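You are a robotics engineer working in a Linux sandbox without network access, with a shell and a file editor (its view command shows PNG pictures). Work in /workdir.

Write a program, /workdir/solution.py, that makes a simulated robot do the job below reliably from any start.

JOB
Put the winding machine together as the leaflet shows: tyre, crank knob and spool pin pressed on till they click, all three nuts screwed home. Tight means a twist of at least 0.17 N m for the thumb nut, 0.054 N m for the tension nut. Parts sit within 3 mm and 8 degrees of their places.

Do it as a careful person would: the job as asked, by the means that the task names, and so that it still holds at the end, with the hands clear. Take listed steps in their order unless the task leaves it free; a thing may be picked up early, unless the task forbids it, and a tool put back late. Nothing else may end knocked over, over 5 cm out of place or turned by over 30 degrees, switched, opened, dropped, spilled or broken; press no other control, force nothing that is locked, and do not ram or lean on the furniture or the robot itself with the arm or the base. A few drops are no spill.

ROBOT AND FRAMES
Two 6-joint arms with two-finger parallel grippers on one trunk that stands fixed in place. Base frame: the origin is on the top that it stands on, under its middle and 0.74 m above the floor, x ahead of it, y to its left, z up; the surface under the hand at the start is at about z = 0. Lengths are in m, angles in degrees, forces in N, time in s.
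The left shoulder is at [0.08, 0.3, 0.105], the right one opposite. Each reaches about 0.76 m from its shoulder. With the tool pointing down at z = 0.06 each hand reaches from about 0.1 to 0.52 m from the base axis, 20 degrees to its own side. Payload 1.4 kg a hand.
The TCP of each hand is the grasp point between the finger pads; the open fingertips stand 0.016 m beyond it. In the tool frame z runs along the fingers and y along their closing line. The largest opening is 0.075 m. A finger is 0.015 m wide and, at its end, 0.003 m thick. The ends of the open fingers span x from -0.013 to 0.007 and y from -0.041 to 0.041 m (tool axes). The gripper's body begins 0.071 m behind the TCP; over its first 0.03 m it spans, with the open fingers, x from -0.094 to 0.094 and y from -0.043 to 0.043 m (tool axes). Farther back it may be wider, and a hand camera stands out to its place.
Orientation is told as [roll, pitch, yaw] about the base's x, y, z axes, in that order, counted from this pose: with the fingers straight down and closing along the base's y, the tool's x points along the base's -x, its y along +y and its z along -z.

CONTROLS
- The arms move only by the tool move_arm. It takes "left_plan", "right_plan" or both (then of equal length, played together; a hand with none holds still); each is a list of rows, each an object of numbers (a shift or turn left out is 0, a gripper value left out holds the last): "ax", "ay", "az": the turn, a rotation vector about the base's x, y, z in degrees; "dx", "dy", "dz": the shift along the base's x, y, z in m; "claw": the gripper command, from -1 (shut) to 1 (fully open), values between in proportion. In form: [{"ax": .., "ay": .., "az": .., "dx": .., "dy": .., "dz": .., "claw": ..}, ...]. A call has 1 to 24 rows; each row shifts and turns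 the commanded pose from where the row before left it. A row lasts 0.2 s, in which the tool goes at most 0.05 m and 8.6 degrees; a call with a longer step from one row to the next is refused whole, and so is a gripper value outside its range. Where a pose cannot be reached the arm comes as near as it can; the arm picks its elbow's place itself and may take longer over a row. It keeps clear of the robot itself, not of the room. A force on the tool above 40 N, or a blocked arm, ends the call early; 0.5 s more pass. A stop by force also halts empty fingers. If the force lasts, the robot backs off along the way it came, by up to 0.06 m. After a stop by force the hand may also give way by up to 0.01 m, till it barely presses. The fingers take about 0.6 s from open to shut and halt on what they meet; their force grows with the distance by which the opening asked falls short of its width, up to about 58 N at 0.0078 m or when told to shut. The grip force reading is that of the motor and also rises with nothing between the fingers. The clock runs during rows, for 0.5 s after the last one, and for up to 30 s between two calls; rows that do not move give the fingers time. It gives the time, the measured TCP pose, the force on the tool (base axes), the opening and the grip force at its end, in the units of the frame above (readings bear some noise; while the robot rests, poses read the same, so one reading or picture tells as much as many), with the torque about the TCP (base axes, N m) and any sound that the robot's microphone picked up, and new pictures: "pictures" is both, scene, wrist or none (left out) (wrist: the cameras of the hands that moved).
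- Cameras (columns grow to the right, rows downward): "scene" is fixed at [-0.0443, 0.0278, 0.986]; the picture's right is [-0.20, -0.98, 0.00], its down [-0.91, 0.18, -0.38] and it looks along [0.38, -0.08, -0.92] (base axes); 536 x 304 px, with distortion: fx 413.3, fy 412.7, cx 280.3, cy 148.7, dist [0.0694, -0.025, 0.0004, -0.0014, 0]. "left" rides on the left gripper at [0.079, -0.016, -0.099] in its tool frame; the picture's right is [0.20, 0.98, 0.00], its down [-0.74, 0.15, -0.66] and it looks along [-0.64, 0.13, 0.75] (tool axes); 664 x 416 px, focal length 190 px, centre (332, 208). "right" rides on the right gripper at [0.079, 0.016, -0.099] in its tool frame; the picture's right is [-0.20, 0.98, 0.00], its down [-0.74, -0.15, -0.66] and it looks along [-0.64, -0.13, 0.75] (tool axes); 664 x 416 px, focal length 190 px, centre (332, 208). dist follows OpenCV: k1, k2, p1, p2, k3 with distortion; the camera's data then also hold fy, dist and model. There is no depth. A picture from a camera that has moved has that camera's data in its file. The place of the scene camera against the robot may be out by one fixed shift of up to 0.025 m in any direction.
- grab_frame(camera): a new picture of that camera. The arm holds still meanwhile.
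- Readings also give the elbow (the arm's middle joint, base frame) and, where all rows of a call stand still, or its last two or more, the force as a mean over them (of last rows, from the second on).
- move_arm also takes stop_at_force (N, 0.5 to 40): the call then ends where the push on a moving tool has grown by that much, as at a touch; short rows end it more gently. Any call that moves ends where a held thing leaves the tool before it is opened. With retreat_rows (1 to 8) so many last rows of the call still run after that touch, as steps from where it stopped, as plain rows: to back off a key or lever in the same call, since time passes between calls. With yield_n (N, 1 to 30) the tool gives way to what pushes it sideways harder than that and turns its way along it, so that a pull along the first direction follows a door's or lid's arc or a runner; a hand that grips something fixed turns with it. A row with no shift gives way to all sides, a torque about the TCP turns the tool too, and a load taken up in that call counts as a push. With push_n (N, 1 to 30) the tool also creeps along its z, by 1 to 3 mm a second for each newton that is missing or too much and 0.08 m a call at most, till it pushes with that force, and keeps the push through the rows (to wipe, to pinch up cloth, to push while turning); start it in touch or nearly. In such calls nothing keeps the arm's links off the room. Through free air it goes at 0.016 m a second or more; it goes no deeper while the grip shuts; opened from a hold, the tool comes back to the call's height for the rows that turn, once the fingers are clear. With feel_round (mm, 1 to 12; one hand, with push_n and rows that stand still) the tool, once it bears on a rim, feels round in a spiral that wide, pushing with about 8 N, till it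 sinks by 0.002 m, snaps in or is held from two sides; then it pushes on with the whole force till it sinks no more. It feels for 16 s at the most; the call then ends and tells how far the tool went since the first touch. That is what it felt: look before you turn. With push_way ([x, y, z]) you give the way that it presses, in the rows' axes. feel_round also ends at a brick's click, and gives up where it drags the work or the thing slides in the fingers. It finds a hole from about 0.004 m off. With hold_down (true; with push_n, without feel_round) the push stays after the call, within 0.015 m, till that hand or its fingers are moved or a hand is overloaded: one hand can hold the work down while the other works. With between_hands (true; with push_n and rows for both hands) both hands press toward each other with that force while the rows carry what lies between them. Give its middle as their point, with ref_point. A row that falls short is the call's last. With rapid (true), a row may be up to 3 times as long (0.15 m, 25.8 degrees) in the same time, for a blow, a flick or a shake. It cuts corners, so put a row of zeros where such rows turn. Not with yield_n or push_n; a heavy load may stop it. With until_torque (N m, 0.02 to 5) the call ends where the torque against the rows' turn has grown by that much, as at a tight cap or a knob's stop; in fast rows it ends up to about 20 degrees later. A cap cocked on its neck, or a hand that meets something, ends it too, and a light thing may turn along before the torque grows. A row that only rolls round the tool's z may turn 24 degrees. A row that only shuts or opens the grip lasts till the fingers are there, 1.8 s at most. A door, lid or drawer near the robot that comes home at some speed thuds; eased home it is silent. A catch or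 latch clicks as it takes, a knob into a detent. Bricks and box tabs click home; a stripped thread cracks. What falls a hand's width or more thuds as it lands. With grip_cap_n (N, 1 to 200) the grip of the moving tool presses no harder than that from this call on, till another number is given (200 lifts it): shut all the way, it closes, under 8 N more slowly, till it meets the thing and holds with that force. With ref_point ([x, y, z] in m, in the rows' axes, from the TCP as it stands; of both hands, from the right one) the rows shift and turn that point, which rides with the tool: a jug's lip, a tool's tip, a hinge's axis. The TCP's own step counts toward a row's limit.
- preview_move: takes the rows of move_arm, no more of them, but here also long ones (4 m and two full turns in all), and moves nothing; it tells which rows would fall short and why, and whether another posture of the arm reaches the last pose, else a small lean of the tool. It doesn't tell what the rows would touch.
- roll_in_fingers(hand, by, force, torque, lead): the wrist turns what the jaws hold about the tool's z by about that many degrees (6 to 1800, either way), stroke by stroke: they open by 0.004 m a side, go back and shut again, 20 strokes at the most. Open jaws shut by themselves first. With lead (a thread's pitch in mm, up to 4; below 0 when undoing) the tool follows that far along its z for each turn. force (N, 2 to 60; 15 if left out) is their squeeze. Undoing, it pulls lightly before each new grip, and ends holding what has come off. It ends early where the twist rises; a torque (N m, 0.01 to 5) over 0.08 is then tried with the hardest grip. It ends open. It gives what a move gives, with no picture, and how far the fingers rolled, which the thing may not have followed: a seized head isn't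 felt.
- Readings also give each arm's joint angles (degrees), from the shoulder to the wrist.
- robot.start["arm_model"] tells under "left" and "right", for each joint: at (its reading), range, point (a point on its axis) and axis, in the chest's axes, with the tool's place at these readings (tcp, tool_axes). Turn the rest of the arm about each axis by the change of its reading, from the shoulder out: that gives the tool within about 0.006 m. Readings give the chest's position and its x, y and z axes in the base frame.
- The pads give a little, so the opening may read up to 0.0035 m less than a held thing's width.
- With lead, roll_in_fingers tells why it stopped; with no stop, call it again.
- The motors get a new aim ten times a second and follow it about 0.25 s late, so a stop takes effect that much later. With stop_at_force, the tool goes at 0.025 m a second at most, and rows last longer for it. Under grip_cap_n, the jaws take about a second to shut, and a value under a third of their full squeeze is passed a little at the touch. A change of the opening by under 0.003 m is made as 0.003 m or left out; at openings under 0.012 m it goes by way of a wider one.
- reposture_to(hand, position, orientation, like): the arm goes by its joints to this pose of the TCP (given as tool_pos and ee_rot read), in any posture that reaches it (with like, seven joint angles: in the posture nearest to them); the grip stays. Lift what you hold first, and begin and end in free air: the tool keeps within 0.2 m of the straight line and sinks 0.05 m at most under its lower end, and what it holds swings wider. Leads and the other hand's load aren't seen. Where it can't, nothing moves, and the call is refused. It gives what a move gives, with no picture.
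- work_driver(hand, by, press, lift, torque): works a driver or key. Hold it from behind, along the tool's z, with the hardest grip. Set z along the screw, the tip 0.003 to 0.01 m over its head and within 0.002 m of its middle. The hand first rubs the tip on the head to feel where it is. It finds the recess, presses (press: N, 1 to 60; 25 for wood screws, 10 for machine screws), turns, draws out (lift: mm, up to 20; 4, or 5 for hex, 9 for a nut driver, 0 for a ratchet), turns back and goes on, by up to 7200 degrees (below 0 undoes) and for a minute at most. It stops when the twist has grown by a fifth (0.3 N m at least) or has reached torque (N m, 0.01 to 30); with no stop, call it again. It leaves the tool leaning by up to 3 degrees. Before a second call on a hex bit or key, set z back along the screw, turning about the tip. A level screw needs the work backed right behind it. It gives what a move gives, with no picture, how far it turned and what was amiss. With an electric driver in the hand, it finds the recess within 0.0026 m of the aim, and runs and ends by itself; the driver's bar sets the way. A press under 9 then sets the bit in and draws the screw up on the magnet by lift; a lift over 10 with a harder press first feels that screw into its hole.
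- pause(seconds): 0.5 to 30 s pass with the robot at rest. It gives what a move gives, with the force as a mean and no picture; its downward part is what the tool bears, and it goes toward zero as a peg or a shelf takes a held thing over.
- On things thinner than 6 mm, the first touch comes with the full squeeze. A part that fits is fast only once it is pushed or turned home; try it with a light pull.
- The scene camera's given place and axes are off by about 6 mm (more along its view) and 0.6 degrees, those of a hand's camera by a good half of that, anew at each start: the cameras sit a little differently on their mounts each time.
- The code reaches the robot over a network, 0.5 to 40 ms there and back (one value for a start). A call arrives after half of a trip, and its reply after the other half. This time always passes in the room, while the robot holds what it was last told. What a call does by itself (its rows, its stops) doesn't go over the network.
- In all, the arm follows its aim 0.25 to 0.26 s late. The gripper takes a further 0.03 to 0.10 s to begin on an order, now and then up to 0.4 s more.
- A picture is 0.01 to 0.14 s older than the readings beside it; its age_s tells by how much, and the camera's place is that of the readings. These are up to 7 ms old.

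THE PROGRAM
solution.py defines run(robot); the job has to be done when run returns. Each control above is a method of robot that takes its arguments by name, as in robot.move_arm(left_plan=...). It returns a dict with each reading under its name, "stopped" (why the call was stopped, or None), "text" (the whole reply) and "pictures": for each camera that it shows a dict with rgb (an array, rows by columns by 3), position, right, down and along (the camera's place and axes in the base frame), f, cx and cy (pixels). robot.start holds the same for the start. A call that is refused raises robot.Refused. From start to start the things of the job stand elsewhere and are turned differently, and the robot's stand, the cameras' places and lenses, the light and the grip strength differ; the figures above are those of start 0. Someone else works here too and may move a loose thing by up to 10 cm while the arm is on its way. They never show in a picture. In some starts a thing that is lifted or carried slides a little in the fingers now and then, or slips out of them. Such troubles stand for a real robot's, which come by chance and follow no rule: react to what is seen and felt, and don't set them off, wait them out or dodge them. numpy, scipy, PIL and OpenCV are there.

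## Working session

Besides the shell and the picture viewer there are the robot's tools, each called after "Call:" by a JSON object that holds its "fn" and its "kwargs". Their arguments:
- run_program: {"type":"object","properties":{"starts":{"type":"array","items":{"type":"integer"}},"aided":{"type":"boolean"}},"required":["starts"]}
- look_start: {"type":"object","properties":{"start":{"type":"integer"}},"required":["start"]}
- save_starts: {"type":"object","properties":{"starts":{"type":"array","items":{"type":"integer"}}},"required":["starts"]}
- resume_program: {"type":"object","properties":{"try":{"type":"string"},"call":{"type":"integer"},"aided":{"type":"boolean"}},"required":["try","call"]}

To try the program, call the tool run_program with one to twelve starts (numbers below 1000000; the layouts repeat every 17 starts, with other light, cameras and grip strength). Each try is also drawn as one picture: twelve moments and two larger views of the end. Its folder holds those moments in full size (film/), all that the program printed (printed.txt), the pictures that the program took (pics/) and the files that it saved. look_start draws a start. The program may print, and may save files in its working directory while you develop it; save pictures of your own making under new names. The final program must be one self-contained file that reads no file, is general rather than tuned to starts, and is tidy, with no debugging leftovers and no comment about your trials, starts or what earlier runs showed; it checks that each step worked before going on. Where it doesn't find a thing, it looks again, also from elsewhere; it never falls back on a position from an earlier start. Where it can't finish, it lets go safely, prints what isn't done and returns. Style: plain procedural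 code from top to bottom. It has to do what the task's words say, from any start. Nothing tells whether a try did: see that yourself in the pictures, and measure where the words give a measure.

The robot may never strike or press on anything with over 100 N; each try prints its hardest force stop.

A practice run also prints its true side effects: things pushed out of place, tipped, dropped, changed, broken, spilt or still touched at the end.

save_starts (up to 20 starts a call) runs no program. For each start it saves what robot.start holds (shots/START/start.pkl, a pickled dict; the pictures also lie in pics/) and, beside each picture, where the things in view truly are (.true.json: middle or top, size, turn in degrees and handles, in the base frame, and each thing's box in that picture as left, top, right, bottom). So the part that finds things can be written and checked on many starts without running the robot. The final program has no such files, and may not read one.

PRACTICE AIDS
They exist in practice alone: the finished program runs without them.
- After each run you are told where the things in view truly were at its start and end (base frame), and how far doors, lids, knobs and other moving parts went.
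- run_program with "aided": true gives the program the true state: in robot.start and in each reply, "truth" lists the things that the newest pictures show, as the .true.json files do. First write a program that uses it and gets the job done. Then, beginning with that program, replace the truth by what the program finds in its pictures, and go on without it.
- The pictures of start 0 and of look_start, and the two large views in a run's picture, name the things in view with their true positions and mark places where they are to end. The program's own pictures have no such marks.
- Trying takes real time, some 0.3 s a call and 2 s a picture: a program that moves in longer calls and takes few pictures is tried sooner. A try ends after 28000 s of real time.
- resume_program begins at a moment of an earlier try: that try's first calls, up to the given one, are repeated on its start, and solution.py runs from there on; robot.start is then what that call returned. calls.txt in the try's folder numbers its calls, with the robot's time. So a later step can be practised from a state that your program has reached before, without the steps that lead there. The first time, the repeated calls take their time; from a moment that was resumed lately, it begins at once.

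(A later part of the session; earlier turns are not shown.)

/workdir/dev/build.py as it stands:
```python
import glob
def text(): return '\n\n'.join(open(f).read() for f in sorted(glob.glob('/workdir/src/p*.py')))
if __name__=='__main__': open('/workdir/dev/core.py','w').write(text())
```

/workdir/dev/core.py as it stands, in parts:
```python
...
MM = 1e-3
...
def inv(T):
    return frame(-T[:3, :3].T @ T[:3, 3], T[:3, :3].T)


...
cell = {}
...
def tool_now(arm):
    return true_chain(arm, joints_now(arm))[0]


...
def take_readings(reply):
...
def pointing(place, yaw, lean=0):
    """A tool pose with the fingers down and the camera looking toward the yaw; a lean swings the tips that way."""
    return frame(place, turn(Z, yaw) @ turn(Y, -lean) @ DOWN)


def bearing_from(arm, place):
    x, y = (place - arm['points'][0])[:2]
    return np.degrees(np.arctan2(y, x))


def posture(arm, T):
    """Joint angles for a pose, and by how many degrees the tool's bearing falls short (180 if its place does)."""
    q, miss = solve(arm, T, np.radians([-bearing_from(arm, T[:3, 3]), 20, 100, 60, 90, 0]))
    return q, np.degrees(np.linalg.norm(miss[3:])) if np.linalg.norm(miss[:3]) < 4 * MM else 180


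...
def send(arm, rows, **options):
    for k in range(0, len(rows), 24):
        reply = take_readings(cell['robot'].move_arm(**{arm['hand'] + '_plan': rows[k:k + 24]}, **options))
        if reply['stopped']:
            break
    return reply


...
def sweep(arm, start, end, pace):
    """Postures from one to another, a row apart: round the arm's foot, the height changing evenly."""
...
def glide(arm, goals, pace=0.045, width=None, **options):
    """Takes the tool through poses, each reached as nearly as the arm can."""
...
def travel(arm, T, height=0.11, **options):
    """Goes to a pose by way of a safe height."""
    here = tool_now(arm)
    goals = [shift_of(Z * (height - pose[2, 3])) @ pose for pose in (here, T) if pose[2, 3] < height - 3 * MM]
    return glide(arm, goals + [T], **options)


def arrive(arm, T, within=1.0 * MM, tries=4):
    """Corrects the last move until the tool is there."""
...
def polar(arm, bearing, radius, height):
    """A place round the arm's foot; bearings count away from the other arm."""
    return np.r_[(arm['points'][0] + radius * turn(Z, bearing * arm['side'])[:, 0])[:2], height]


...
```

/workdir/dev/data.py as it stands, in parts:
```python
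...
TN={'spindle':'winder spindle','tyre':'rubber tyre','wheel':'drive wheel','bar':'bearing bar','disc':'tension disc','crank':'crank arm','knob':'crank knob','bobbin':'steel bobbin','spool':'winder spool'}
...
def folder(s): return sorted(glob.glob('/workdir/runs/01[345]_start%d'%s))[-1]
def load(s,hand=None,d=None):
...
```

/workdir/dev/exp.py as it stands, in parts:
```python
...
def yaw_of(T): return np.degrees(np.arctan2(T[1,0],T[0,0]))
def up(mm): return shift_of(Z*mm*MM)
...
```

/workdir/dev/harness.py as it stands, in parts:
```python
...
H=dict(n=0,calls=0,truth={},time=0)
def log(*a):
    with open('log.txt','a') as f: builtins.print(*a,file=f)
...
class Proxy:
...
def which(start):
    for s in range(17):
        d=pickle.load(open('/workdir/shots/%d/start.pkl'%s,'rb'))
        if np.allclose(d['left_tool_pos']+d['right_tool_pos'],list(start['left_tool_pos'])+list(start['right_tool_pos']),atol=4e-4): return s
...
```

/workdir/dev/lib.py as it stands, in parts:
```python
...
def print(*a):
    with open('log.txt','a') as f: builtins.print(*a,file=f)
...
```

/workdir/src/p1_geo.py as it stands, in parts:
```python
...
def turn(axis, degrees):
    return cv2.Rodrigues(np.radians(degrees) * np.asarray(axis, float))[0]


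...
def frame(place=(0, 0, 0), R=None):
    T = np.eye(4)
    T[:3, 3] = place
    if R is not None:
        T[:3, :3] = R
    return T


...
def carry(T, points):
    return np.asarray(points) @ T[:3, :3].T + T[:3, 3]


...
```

```bash
cd /workdir && cat >> dev/harness.py <<'EOF'
def preload2(core,robot,s):
    "start-up calibration saved by runs 013-015"
    import glob
    arms,places,truth=pickle.load(open(sorted(glob.glob('/workdir/runs/01[345]_start%d'%s))[-1]+'/cell.pkl','rb'))
    core.cell.update(robot=robot,arms=arms,places=places); core.take_readings(robot.start)
    b=truth['winding machine base'][0]; H['truth']={**truth,**H['truth']}
    H['M']=places[0]@core.inv(core.frame(np.r_[b['centre'][:2],0],core.turn(core.Z,b['yaw']))); H['core']=core
EOF
cat > solution.py <<'EOF'
import sys; sys.path.insert(0,'/workdir/dev')
from exp import *
def run(robot):
    s=which(robot.start); preload2(core,Proxy(robot),s); R=cell['arms']['right']
    p=polar(R,62,0.27,0)
    az=bearing_from(R,p)
    for yaw,lean,roll in((0,0,0),(0,42,0),(0,50,0),(0,60,0),(-90,-45,0),(-90,-55,0),(-90,-65,0),(90,0,40),(90,0,55)):
        def at(z): return pointing(p+Z*z*MM,az+yaw,lean)@frame(R=turn(X,roll*(1)))@frame((0,0,-0.0165))
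        if roll and at(0)[:3,2]@turn(Z,az)[:,0]<0: roll=-roll
        log('SHORT',posture(R,at(20))[1])
        travel(R,at(60),0.12,width=0.0); arrive(R,at(60),2*MM)
        send(R,[{}]*24,push_n=5,push_way=[0,0,-1]); T=tool_now(R)
        log('LEAN',yaw,lean,roll,'tip',carry(T,(0,0,0.0165))*1e3,'zrow',(T[2,:3]*100))
        glide(R,[up(60)@T])
EOF
python dev/build.py; python - <<'EOF'
import sys; sys.path.insert(0,'/workdir/dev')
from data import *
for s in range(17):
    arms,places,truth=pickle.load(open(folder(s)+'/cell.pkl','rb')); res=pickle.load(open('tmp/scan%d.pkl'%s,'rb'))
    B=places[0]; out='%d base %s %.0f'%(s,(B[:2,3]*1e3).round(),yaw_of(B))
    for h in('left','right'):
        body,T=res[h][0]; out+=' | tray %s %.0f h%.0f'%((T[:2,3]*1e3).round(),yaw_of(T),body['edges'][:,1].max()*1e3)
    for k,v in truth.items():
        if k not in TN.values() and k not in('spacer','thumb nut','tension nut','spool pin','winding machine base'): out+=' | %s %s %s %.0f'%(k[:7],v[0]['centre'],v[0]['size'],v[0]['yaw'])
    print(out)
EOF
```

```text
0 base [289.  -4.] 169 | tray [363. 252.] -4 h100 | tray [ 356. -245.] -14 h115
1 base [328.  21.] 154 | tray [355. 264.] -2 h100 | tray [ 337. -255.] 12 h115
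2 base [358. 112.] -107 | tray [355. 349.] -0 h100 | tray [ 356. -140.] 3 h115 | wheel t [0.346, -0.142, 0.007] [0.23, 0.24, 0.013] -87 | spindle [0.351, 0.355, 0.009] [0.2, 0.24, 0.018] -90Traceback (most recent call last):
  File "<stdin>", line 9, in <module>
KeyError: 'size'
```

Call:
{"fn": "run_program", "kwargs": {"starts": [5], "aided": true}}

```text
start 5: the simulator could not run this start; take another
```

```bash
cd /workdir && ls runs | tail -3; ls runs/018* 2>/dev/null; python - <<'EOF'
import sys; sys.path.insert(0,'/workdir/dev')
from data import *
for s in range(17):
    arms,places,truth=pickle.load(open(folder(s)+'/cell.pkl','rb')); res=pickle.load(open('tmp/scan%d.pkl'%s,'rb'))
    B=places[0]; out='%d base %s %.0f'%(s,(B[:2,3]*1e3).round(),yaw_of(B))
    for h in('left','right'):
        body,T=res[h][0]; out+=' | %s %.0f'%((T[:2,3]*1e3).round(),yaw_of(T))
    for k,v in truth.items():
        if k not in TN.values() and 'tray' not in k and k not in('spacer','thumb nut','tension nut','spool pin','winding machine base'): out+=' | %s %s %s %s'%(k[:7],v[0].get('centre'),v[0].get('size'),v[0].get('yaw'))
    print(out)
EOF
```

```text
017_start5
017_start7
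018_start5
log.txt
pics
printed.txt
solution.py
0 base [289.  -4.] 169 | [363. 252.] -4 | [ 356. -245.] -14
1 base [328.  21.] 154 | [355. 264.] -2 | [ 337. -255.] 12
2 base [358. 112.] -107 | [355. 349.] -0 | [ 356. -140.] 3
3 base [348.  79.] -5 | [344. 301.] -0 | [ 347. -188.] 0 | yellow  [0.341, 0.607, 0.032] None None
4 base [372. 110.] -178 | [363. 335.] -3 | [ 344. -153.] -1
5 base [278.  -5.] 1 | [337. 248.] -0 | [ 328. -236.] 3
6 base [376.  28.] 17 | [347. 253.] 3 | [ 312. -267.] 6
7 base [290. -22.] -177 | [348. 199.] 0 | [ 366. -269.] -6
8 base [282.  20.] -122 | [332. 260.] 3 | [ 322. -240.] 5
9 base [294.  13.] 150 | [351. 247.] 3 | [ 342. -236.] 5
10 base [284. 134.] 11 | [351. 339.] -2 | [ 353. -180.] -9
11 base [334.   5.] 22 | [347. 240.] -2 | [ 327. -268.] 6
12 base [292.  97.] -93 | [331. 353.] 2 | [ 348. -141.] 2
13 base [336. -38.] 158 | [359. 200.] -6 | [ 338. -284.] 1 | yellow  [0.341, 0.507, 0.032] None None
14 base [234. -87.] -27 | [288. 152.] 2 | [ 276. -336.] 3 | yellow  [0.291, 0.457, 0.032] None None | winder  [0.581, -0.082, 0.133] [0.42, 0.193, 0.265] -91.0
15 base [378. -37.] -24 | [351. 201.] -0 | [ 348. -291.] 0
16 base [298. -18.] 4 | [360. 257.] 3 | [ 339. -253.] -1
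```

Call:
{"fn": "run_program", "kwargs": {"starts": [0], "aided": true}}

```text
start 0: the simulator could not run this start; take another
```

```bash
cd /workdir; ls -la runs/018_start5 runs/019* ; cat runs/018_start5/log.txt | cut -c1-250; echo ---; cat runs/018_start5/printed.txt | cut -c1-300 | tail; echo; cat runs/019*/log.txt | cut -c1-250; cat runs/019*/printed.txt | tail -5 | cut -c1-300; free -m; ps aux --sort=-%mem | head -8
```

```text
runs/018_start5:
total 24
drwxr-xr-x  4 agent agent 4096 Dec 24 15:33 .
drwxr-xr-x 50 agent agent 4096 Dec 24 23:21 ..
drwxr-xr-x  2 agent agent 4096 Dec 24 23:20 .link
-rw-r--r--  1 agent agent 3945 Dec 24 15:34 log.txt
drwxr-xr-x  2 agent agent 4096 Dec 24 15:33 pics
-rw-r--r--  1 agent agent    0 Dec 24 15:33 printed.txt
-rw-r--r--  1 agent agent  781 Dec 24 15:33 solution.py

runs/019_start0:
total 24
drwxr-xr-x  4 agent agent 4096 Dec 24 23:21 .
drwxr-xr-x 50 agent agent 4096 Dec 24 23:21 ..
drwxr-xr-x  2 agent agent 4096 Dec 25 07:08 .link
-rw-r--r--  1 agent agent 2117 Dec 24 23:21 log.txt
drwxr-xr-x  2 agent agent 4096 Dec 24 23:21 pics
-rw-r--r--  1 agent agent    0 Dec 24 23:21 printed.txt
-rw-r--r--  1 agent agent  781 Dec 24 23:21 solution.py
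SHORT 1.8133683261097095e-05
  #1 t2.8 r  n11 d[-202.6 -252.6  -34.5] c0 -> p[ 196.3 -549.9   83.8] F[ 2 -2  3] T[0.06, 0.03, 0.04] w0.0 g44  
  #2 t8.1 r  n24 d[0. 0. 0.] {'push_n': 5, 'push_way': [0, 0, -1]}-> p[ 195.3 -549.6   18.7] F[ 0 -1  5] T[0.1, 0.01, -0.02] w0.0 g44  
LEAN 0 0 0 tip [ 188.1 -537.8   -3.4] zrow [  -0.8    0.5 -100. ]
  #3 t9.0 r  n2 d[ 1.   0.6 59.9] -> p[ 195.8 -547.5   69.9] F[ 1 -2 -2] T[-0.05, -0.02, 0.02] w0.0 g45  
SHORT 9.058469584139028e-05
  #4 t11.6 r  n10 d[-6.4  9.1 18.5] c0 -> p[ 191.5 -539.5   92.7] F[ 0 -2  2] T[0.09, 0.04, 0.01] w0.0 g44  
  #5 t12.3 r  n1 d[-1.9  1.4 -5. ] -> p[ 189.7 -537.4   86.2] F[-2  1 -1] T[-0.03, -0.08, 0.05] w0.0 g45  
  #6 t17.6 r  n24 d[0. 0. 0.] {'push_n': 5, 'push_way': [0, 0, -1]}-> p[ 189.4 -538.2   28.9] F[-3  5  9] T[0.18, 0.03, 0.08] w0.0 g44  
LEAN 0 42 0 tip [ 187.8 -538.2    1.8] zrow [-67.   -0.2 -74.2]
  #7 t18.5 r  n2 d[ 1.   0.6 59.9] -> p[ 189.2 -536.8   81.1] F[ 0  1 -2] T[-0.08, -0.07, -0.01] w0.0 g44  
SHORT 6.665429157081106e-05
  #8 t20.2 r  n6 d[-1.   0.9  7.1] c0 -> p[ 188.2 -536.4   92.4] F[ 2 -1  2] T[0.06, 0.01, -0.03] w0.0 g44  
  #9 t21.0 r  n1 d[-0.2  0.5 -4.9] -> p[ 187.8 -536.2   86.5] F[ 2 -2  4] T[0.07, -0.01, -0.05] w0.0 g44  
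  #10 t26.3 r  n24 d[0. 0. 0.] {'push_n': 5, 'push_way': [0, 0, -1]}-> p[ 190.2 -539.6   29.5] F[0 0 8] T[0.15, 0.01, 0.0] w0.0 g45  
LEAN 0 50 0 tip [ 190.1 -542.5    2.6] zrow [-78.2  -0.3 -62.3]
  #11 t27.2 r  n2 d[ 1.   0.5 59.9] -> p[ 189.3 -535.4   79.6] F[ 0  0 -2] T[-0.08, -0.05, 0.06] w0.0 g44  
SHORT 3.377784319093613e-06
  #12 t29.0 r  n6 d[-2.7  2.4  7.8] c0 -> p[ 186.9 -532.4   91.2] F[-1 -1  3] T[0.13, 0.05, 0.03] w0.0 g45  
  #13 t29.7 r  n1 d[-0.7 -0.6 -4.4] -> p[ 185.5 -533.4   86.3] F[2 1 2] T[0.07, 0.02, -0.05] w0.0 g44  
  #14 t35.0 r  n24 d[0. 0. 0.] {'push_n': 5, 'push_way': [0, 0, -1]}-> p[ 185.8 -533.7   49.8] F[-4  4 12] T[2.27, 1.02, 0.29] w0.0 g45  
LEAN 0 60 0 tip [ 186.9 -539.    23.7] zrow [-86.5  -0.4 -50.1]
  #15 t35.9 r  n2 d[ 1.   0.5 59.9] -> p[ 185.5 -534.1  103.8] F[ 1  0 -3] T[-0.11, -0.02, -0.03] w0.0 g44  
SHORT 180
  #16 t41.4 r  n24 d[  9.7 104.2  59.3] c0 -> p[ 195.5 -429.6  165.1] F[0 2 4] T[0.03, 0.05, -0.1] w0.0 g44  
  #17 t42.7 r  n14 d[-26.5 -31.7 -47.8] -> p[ 189.6 -417.2  166.8] F[0 1 1] T[0.09, -0.12, -0.16] w0.0 g44  right hand out of reach, approached as far as the arm can: row 4 (row 4: the arm would meet the robot's body; short by 0.005 m and 6.0 degrees
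  #18 t43.4 r  n4 d[-21.1 -44.3 -52.6] -> p[ 189.4 -417.5  166.7] F[0 2 0] T[0.1, -0.09, -0.14] w0.0 g45  right hand out of reach, approached as far as the arm can: row 1 (row 1: the arm would meet the robot's body; short by 0.017 m and 6.0 degrees)
  #19 t44.1 r  n4 d[-21.  -44.2 -52.5] -> p[ 189.4 -417.5  166.7] F[0 3 0] T[0.08, -0.07, -0.18] w0.0 g44  right hand out of reach, approached as far as the arm can: row 1 (row 1: the arm would meet the robot's body; short by 0.018 m and 6.0 degrees)
  #20 t44.9 r  n4 d[-21.  -44.2 -52.5] -> p[ 189.4 -417.5  166.7] F[0 2 1] T[0.1, -0.1, -0.14] w0.0 g44  right hand out of reach, approached as far as the arm can: row 1 (row 1: the arm would meet the robot's body; short by 0.018 m and 6.0 degrees)
  #21 t45.6 r  n4 d[-21.  -44.2 -52.5] -> p[ 189.4 -417.5  166.6] F[-1  2  2] T[0.07, -0.09, -0.15] w0.0 g44  right hand out of reach, approached as far as the arm can: row 1 (row 1: the arm would meet the robot's body; short by 0.017 m and 6.0 degre
  #22 t46.3 r  n24 d[0. 0. 0.] {'push_n': 5, 'push_way': [0, 0, -1]}-> p[ 189.4 -417.5  166.6] F[0 2 1] T[0.06, -0.11, -0.17] w0.0 g44  right hand out of reach, approached as far as the arm can: row 1 (row 1: the arm would meet the robot's body; shor
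LEAN -90 -45 0 tip [ 195.1 -426.1  145.1] zrow [ 75.9 -39.8 -51.6]
  #23 t47.2 r  n2 d[ 0.6  0.  60.1] -> p[ 191.2 -416.   224.5] F[ 0  0 -2] T[0.12, -0.17, -0.13] w0.0 g45  
SHORT 180
---

SHORT 8.600371000828941e-06
  #1 t2.6 r  n10 d[-201.6 -248.7  -37.9] c0 -> p[ 197.4 -546.6   79.8] F[ 1 -1  3] T[0.07, 0.06, 0.03] w0.0 g39  
  #2 t7.9 r  n24 d[0. 0. 0.] {'push_n': 5, 'push_way': [0, 0, -1]}-> p[ 197.2 -546.5   16.4] F[-1 -1  5] T[0.03, 0.01, 0.03] w0.0 g39  
LEAN 0 0 0 tip [ 188.5 -538.7   -2.5] zrow [  -0.6    0.3 -100. ]
  #3 t8.9 r  n2 d[ 0.9 -0.  59.9] -> p[ 197.7 -544.3   68. ] F[-1  3 -3] T[-0.04, -0.04, 0.04] w0.0 g39  
SHORT 9.000826010161383e-06
  #4 t11.5 r  n10 d[-7.3  9.5 17.9] c0 -> p[ 191.9 -536.4   89.2] F[ 0 -2  2] T[0.12, 0.05, 0.06] w0.0 g39  
  #5 t12.2 r  n1 d[-1.9  1.6 -4. ] -> p[ 189.8 -534.8   84.4] F[ 0 -1  1] T[0.05, 0.01, 0.03] w0.0 g39  
  #6 t17.6 r  n24 d[0. 0. 0.] {'push_n': 5, 'push_way': [0, 0, -1]}-> p[ 189.  -534.8   27.5] F[-2  4  8] T[0.16, 0.06, 0.07] w0.0 g40  
LEAN 0 42 0 tip [ 186.8 -538.6    2.8] zrow [-67.2  -0.2 -74.1]
  #7 t18.5 r  n2 d[ 0.9 -0.1 59.9] -> p[ 189.9 -533.9   79.3] F[-2  2 -4] T[-0.06, -0.06, 0.07] w0.0 g40  
SHORT 7.608044426395572e-06
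  #8 t20.3 r  n6 d[-0.8  1.6  6.5] c0 -> p[ 189.8 -533.4   89.9] F[-2  0  3] T[0.09, 0.03, 0.05] w0.0 g40  
  #9 t21.1 r  n1 d[-1.   1.1 -4.8] -> p[ 188.1 -532.5   82.7] F[ 0  0 -2] T[-0.08, -0.02, 0.05] w0.0 g39  
  #10 t26.4 r  n24 d[0. 0. 0.] {'push_n': 5, 'push_way': [0, 0, -1]}-> p[ 187.6 -533.5   28. ] F[-4  9 15] T[0.29, 0.14, -0.01] w0.0 g40  
LEAN 0 50 0 tip [ 186.7 -539.8    3.5] zrow [-76.8   0.1 -64. ]
  #11 t27.4 r  n2 d[ 0.9 -0.1 59.9] -> p[ 188.8 -532.3   80.8] F[ 0  0 -3] T[-0.11, -0.04, -0.02] w0.0 g39  
SHORT 9.187560301876865e-07
  #12 t29.1 r  n6 d[-1.3  3.   4.3] c0 -> p[ 188.2 -529.    88.8] F[-1 -1  3] T[0.09, 0.02, -0.01] w0.0 g40  
  #13 t29.9 r  n1 d[-0.6 -0.1 -4.4] -> p[ 187.  -529.3   83. ] F[2 1 2] T[0.02, 0.02, -0.08] w0.0 g39  
  #14 t35.3 r  n24 d[0. 0. 0.] {'push_n': 5, 'push_way': [0, 0, -1]}-> p[ 187.9 -529.1   48. ] F[-1 -1  5] T[0.89, 0.38, 0.16] w0.0 g40  
LEAN 0 60 0 tip [ 188.  -538.4   24.2] zrow [-86.5  -0.2 -50.2]
  #15 t36.2 r  n2 d[ 0.9 -0.1 59.9] -> p[ 188.6 -528.7  104.7] F[-1  0 -2] T[-0.12, -0.06, 0.06] w0.0 g39  
SHORT 180
               total        used        free      shared  buff/cache   available
Mem:            3984         308        3740          13         120        3676
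Swap:              0           0           0
USER       PID %CPU %MEM    VSZ   RSS TTY      STAT START   TIME COMMAND
root         1  0.2  0.3  65404 13384 ?        S<Ll Dec24   2:10 /process_api --firecracker-init --addr 0.0.0.0:2024 --max-ws-buffer-size 32768 --block-local-connections --log-vsock-port 5002 --control-vsock-port 5001 --listen-vsock-port 2024 --tcp-readiness-only --auth-required
agent      445  0.0  0.1   5968  4960 ?        Ss   Dec24   0:00 bash /dev/fd/3
agent     4121  0.0  0.1   7112  4232 ?        R    07:08   0:00 ps aux --sort=-%mem
agent     4122  0.0  0.0   7696  3204 ?        S    07:08   0:00 head -8
agent     4105  0.0  0.0   5968  3176 ?        S    07:08   0:00 bash /dev/fd/3
agent     4106  0.0  0.0   5708  2880 ?        S    07:08   0:00 bash /dev/fd/3
```

```bash
cd /workdir
cat > tmp/h.py <<'EOF'
import sys; sys.path.insert(0,'/workdir/dev')
from data import *
import signal
arms,places,truth=pickle.load(open(folder(0)+'/cell.pkl','rb')); R=arms['right']; p=polar(R,62,0.27,0); az=bearing_from(R,p)
def at(z,yaw,lean): return pointing(p+Z*z*MM,az+yaw,lean)@frame((0,0,-0.0165))
a=posture(R,at(110,0,60))[0]; b=posture(R,at(110,-90,-45))[0]; print(np.degrees(a),np.degrees(b),np.degrees(R['limits']).T)
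def h(*a): traceback.print_stack(limit=4); sys.exit()
signal.signal(signal.SIGALRM,h); signal.alarm(8); print(len(sweep(R,a,b,0.045)))
EOF
timeout 30 python tmp/h.py 2>&1 | tail -12; grep -n "while" src/*.py; sed -n 1,40p runs/010_start5/solution.py | cut -c1-220; head -30 runs/010_start5/log.txt | cut -c1-200
```

```text
  File "/workdir/tmp/h.py", line 8, in <module>
    signal.signal(signal.SIGALRM,h); signal.alarm(8); print(len(sweep(R,a,b,0.045)))
  File "/workdir/dev/core.py", line 631, in sweep
    path.append(solve(arm, frame(place, true_chain(arm, q)[0][:3, :3]), q)[0])
  File "/workdir/dev/core.py", line 457, in solve
    free &= ~((q <= low) & (step < 0) | (q >= high) & (step > 0))
  File "/workdir/tmp/h.py", line 7, in h
    def h(*a): traceback.print_stack(limit=4); sys.exit()
[-59.  -50.5 152.1  15.3  92.7  -0.9] [ -93.    95.4  174.   -87.     6.7 -117. ] [[-147.  -87.    3.  -87.    3. -117.]
 [ 172.  117.  174.   87.  177.  117.]]
src/p5_move.py:44:    while True:
import sys; sys.path.insert(0,'/workdir/dev')
from harness import *
import core; hook(core)
from core import *
def yaw_of(T): return np.degrees(np.arctan2(T[1,0],T[0,0]))
def run(robot):
    s=which(robot.start); preload(core,Proxy(robot),s); L,R=cell['arms']['left'],cell['arms']['right']; B=cell['places'][-1]
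    if s==0:
        p=carry(B,np.array([0.3,-22,28])*MM); y=yaw_of(B)-90-180
        T=pointing(p,y); log(posture(L,T))
        travel(L,shift_of(Z*0.04)@T); arrive(L,shift_of(Z*0.04)@T); sight_base(look(L))
        glide(L,[T]); arrive(L,T); look(L); set_jaws(L,0); look(L)
        T2=pointing(p+[-0.08,0,0],y+40)
        glide(L,[T2],pace=0.01); look(L); log(H['truth']['winding machine base'])
        glide(L,[shift_of(Z*0.01)@T2],pace=0.005); look(L); log(H['truth']['winding machine base'])
        glide(L,[T2],pace=0.005)
        set_jaws(L,0.075); travel(L,pointing((0.3,0.3,0.12),0)); look(L)
    else:
        p=true('winder spindle'); p[2]=0.006+0.020+0.016
        T=pointing(p,-30); up=shift_of(Z*0.04)
        travel(L,up@T,width=0.04); arrive(L,up@T); look(L); glide(L,[T]); arrive(L,T); look(L)
        set_jaws(L,0,grip_cap_n=25); look(L); z0=tool_now(L)[2,3]-0.006
        g=carry(B,np.r_[POSTS['spindle'],26.2+4]*MM)+Z*z0; T=pointing(g,-60)
        travel(L,T,0.12); arrive(L,T); sh=look(L); P=sight_base(sh); log(twist_between(B,P)*1e3)
        T=shift_of((P@inv(B)@T-T)[:3,3])@T; arrive(L,T); look(L)
        for i in range(12):
            glide(L,[shift_of(-Z*0.002)@tool_now(L)]); log('foot',(tool_now(L)[2,3]-z0)*1e3, (tool_now(L)-T)[:2,3]*1e3)
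            if L['force'][2]>15: break
        look(L); log(rel('winder spindle'))
        set_jaws(L,0.03); glide(L,[shift_of(Z*0.04)@tool_now(L)]); look(L); log(rel('winder spindle'))
  #1 t1.8 l  n6 d[-132.4  -62.1  -22. ] c40 -> p[266.3 233.8  88.4] F[0 1 2] T[0.0, 0.02, -0.02] w40.0 g0  
  #2 t2.5 l  n1 d[-1.3  0.3 -1.9] -> p[263.7 235.3  85.5] F[ 5 -1  2] T[0.01, 0.06, 0.04] w40.0 g0  
  #3 t3.2 l  n1 d[ 1.3 -1.1  1. ] -> p[263.6 234.5  85.7] F[-1  0 -1] T[0.01, -0.02, 0.01] w40.0 g0  
  #4 t3.9 l  n1 d[ 1.4 -0.4  0.9] -> p[266.1 233.8  87.4] F[-1  0 -1] T[0.06, -0.04, 0.0] w40.0 g0  
  shot 0 l
  #6 t4.7 l  n1 d[ -0.6  -0.3 -40.7] -> p[265.9 233.9  48.9] F[ 1 -2  2] T[0.05, 0.07, 0.06] w40.0 g0  
  #7 t5.4 l  n1 d[-0.9  0.1 -3. ] -> p[265.2 233.2  45.2] F[ 0 -1  0] T[0.01, 0.0, -0.04] w40.0 g0  
  shot 1 l
  #9 t7.8 l  n1 d[0. 0. 0.] c0 {'grip_cap_n': 25}-> p[263.8 233.5  44.3] F[-2  0  1] T[0.02, 0.03, 0.01] w10.8 g28  
  shot 2 l
  #11 t10.8 l  n12 d[  -4.6 -266.4   26.8] -> p[261.7 -34.9  72. ] F[ 5 -8  4] T[0.01, 0.04, 0.0] w10.8 g29  
  #12 t11.5 l  n1 d[-2.8  1.8 -0.4] -> p[259.6 -35.2  71.8] F[ 5 -7  4] T[0.1, 0.06, -0.05] w10.8 g28  
  #13 t12.2 l  n1 d[-0.7  2.  -0. ] -> p[257.6 -31.1  70.6] F[ 2 -4  1] T[-0.02, 0.02, -0.06] w10.8 g29  
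  #14 t12.9 l  n1 d[ 1.3 -1.5  1.4] -> p[257.8 -31.2  70.4] F[-1  3 -1] T[-0.03, 0.02, 0.03] w10.8 g28  
  #15 t13.7 l  n1 d[ 1.2 -1.5  1.5] -> p[258.7 -32.1  71.8] F[-1  3  0] T[-0.02, 0.0, -0.01] w10.8 g28  
  shot 3 l
[-0.8  0.7 -0.2  2.2  4.8 -0.5]
  shot 4 l
  #18 t14.5 l  n1 d[-0. -0. -2.] -> p[259.9 -32.3  71.5] F[ 2 -4  1] T[0.05, 0.04, 0.05] w10.8 g29  
foot 29.43982396083942 [0.7 0.1]
  #19 t15.2 l  n1 d[-0. -0. -2.] -> p[259.7 -32.3  69.8] F[0 0 1] T[0.05, 0.02, 0.0] w10.8 g28  
foot 28.32541214102347 [0.6 0.1]
  #20 t15.9 l  n1 d[-0. -0. -2.] -> p[259.  -32.1  67.8] F[0 0 1] T[0.05, 0.05, 0.0] w10.8 g29  
foot 26.53237640974355 [0.2 0.2]
  #21 t16.7 l  n1 d[-0. -0. -2.] -> p[258.9 -32.1  66.2] F[1 0 0] T[-0.01, 0.02, 0.06] w10.8 g29  
foot 24.98424657536239 [0.1 0.3]
  #22 t17.4 l  n1 d[-0. -0. -2.] -> p[259.  -32.1  64.1] F[0 0 0] T[0.01, 0.05, 0.07] w10.8 g28  
foot 22.84850360570833 [0.2 0.3]
  #23 t18.1 l  n1 d[-0. -0. -2.] -> p[258.4 -32.5  62.8] F[ 1 -1  0] T[0.03, 0.04, 0.03] w10.8 g28  
foot 21.558238082095485 [-0.2  0. ]
```

```bash
cd /workdir && cut -c1-220 runs/010_start0/log.txt | grep -v shot | tail -12; grep -n "yaw\b" /dev/null; python - <<'EOF'
import sys; sys.path.insert(0,'/workdir/dev')
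from data import *
arms,places,truth=pickle.load(open(folder(0)+'/cell.pkl','rb')); R=arms['right']
import time
for r,z in((0.27,0.02),(0.33,0.02),(0.38,0.02),(0.33,0.09)):
  p=polar(R,0,r,z)
  for yaw in(0,40,60,75,90,105):
    print(r,z,yaw,[l for l in range(-60,55,5) if posture(R,pointing(p,yaw,l))[1]<1][::1][:1],[l for l in range(-60,55,5) if posture(R,pointing(p,yaw,l))[1]<1][-1:],end=' | ')
  print()
EOF
```

```text
(array([ 0.9,  0.5,  1.5,  1.1,  1.6, -0.8]), np.float64(0.0005503864625752643))
  #1 t3.8 l  n16 d[ -92.9 -266.6  -35.4] -> p[299.8  29.   75.6] F[0 0 2] T[0.06, 0.05, 0.01] w75.1 g0  
  #2 t4.5 l  n1 d[-0.1  1.1 -2.2] -> p[299.5  30.6  73. ] F[1 1 2] T[0.01, 0.03, -0.02] w75.1 g0  
  #4 t5.4 l  n1 d[ -0.2  -0.4 -39.4] -> p[300.5  30.5  34.2] F[ 2 -3  2] T[0.05, 0.03, 0.03] w75.1 g0  
  #6 t6.9 l  n1 d[0. 0. 0.] c0 -> p[299.9  30.7  32.2] F[ 0  0 -1] T[-0.03, -0.07, 0.01] w57.1 g58  
  #8 t9.4 l  n9 d[-79.2  -2.6   2.2] -> p[232.3  53.6  35.3] F[11  5 -1] T[-0.56, 1.26, -0.05] w57.2 g58  
[{'name': 'winding machine base', 'centre': [0.239, 0.029, 0.027], 'size': [0.204, 0.132, 0.053], 'yaw': -153.0, 'tilt': 0, 'foot_top_z': [0.0, 0.053]}]
  #10 t11.4 l  n7 d[-11.8 -24.8  10.1] -> p[215.9  36.4  35.8] F[9 2 0] T[-0.13, 0.49, 0.25] w57.2 g58  
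[{'name': 'winding machine base', 'centre': [0.223, 0.013, 0.027], 'size': [0.204, 0.132, 0.053], 'yaw': -151.0, 'tilt': 0, 'foot_top_z': [0.0, 0.053]}]
  #12 t12.7 l  n2 d[ 4.4 -8.5 -0.5] -> p[216.1  36.2  35.6] F[8 0 1] T[0.16, 0.26, -0.1] w57.2 g58  
  #13 t13.6 l  n1 d[0. 0. 0.] c75 -> p[214.1   1.9  35.7] F[ 1  1 -1] T[0.09, -0.01, -0.05] w75.1 g0  
  #14 t16.4 l  n11 d[ 76.7 302.6  88.7] -> p[291.9 296.4 133.3] F[ 4 -1  2] T[-0.02, -0.01, 0.07] w75.1 g0  
0.27 0.02 0 [-35] [50] | 0.27 0.02 40 [-40] [50] | 0.27 0.02 60 [-55] [50] | 0.27 0.02 75 [-60] [50] | 0.27 0.02 90 [-60] [45] | 0.27 0.02 105 [-60] [30] | 
0.33 0.02 0 [-25] [50] | 0.33 0.02 40 [-30] [50] | 0.33 0.02 60 [-45] [50] | 0.33 0.02 75 [-55] [50] | 0.33 0.02 90 [-60] [50] | 0.33 0.02 105 [-60] [30] | 
0.38 0.02 0 [-15] [50] | 0.38 0.02 40 [-20] [50] | 0.38 0.02 60 [-30] [50] | 0.38 0.02 75 [-50] [50] | 0.38 0.02 90 [-60] [50] | 0.38 0.02 105 [-60] [35] | 
0.33 0.09 0 [-10] [50] | 0.33 0.09 40 [-15] [50] | 0.33 0.09 60 [-25] [50] | 0.33 0.09 75 [-40] [50] | 0.33 0.09 90 [-60] [50] | 0.33 0.09 105 [-60] [30] | 
```

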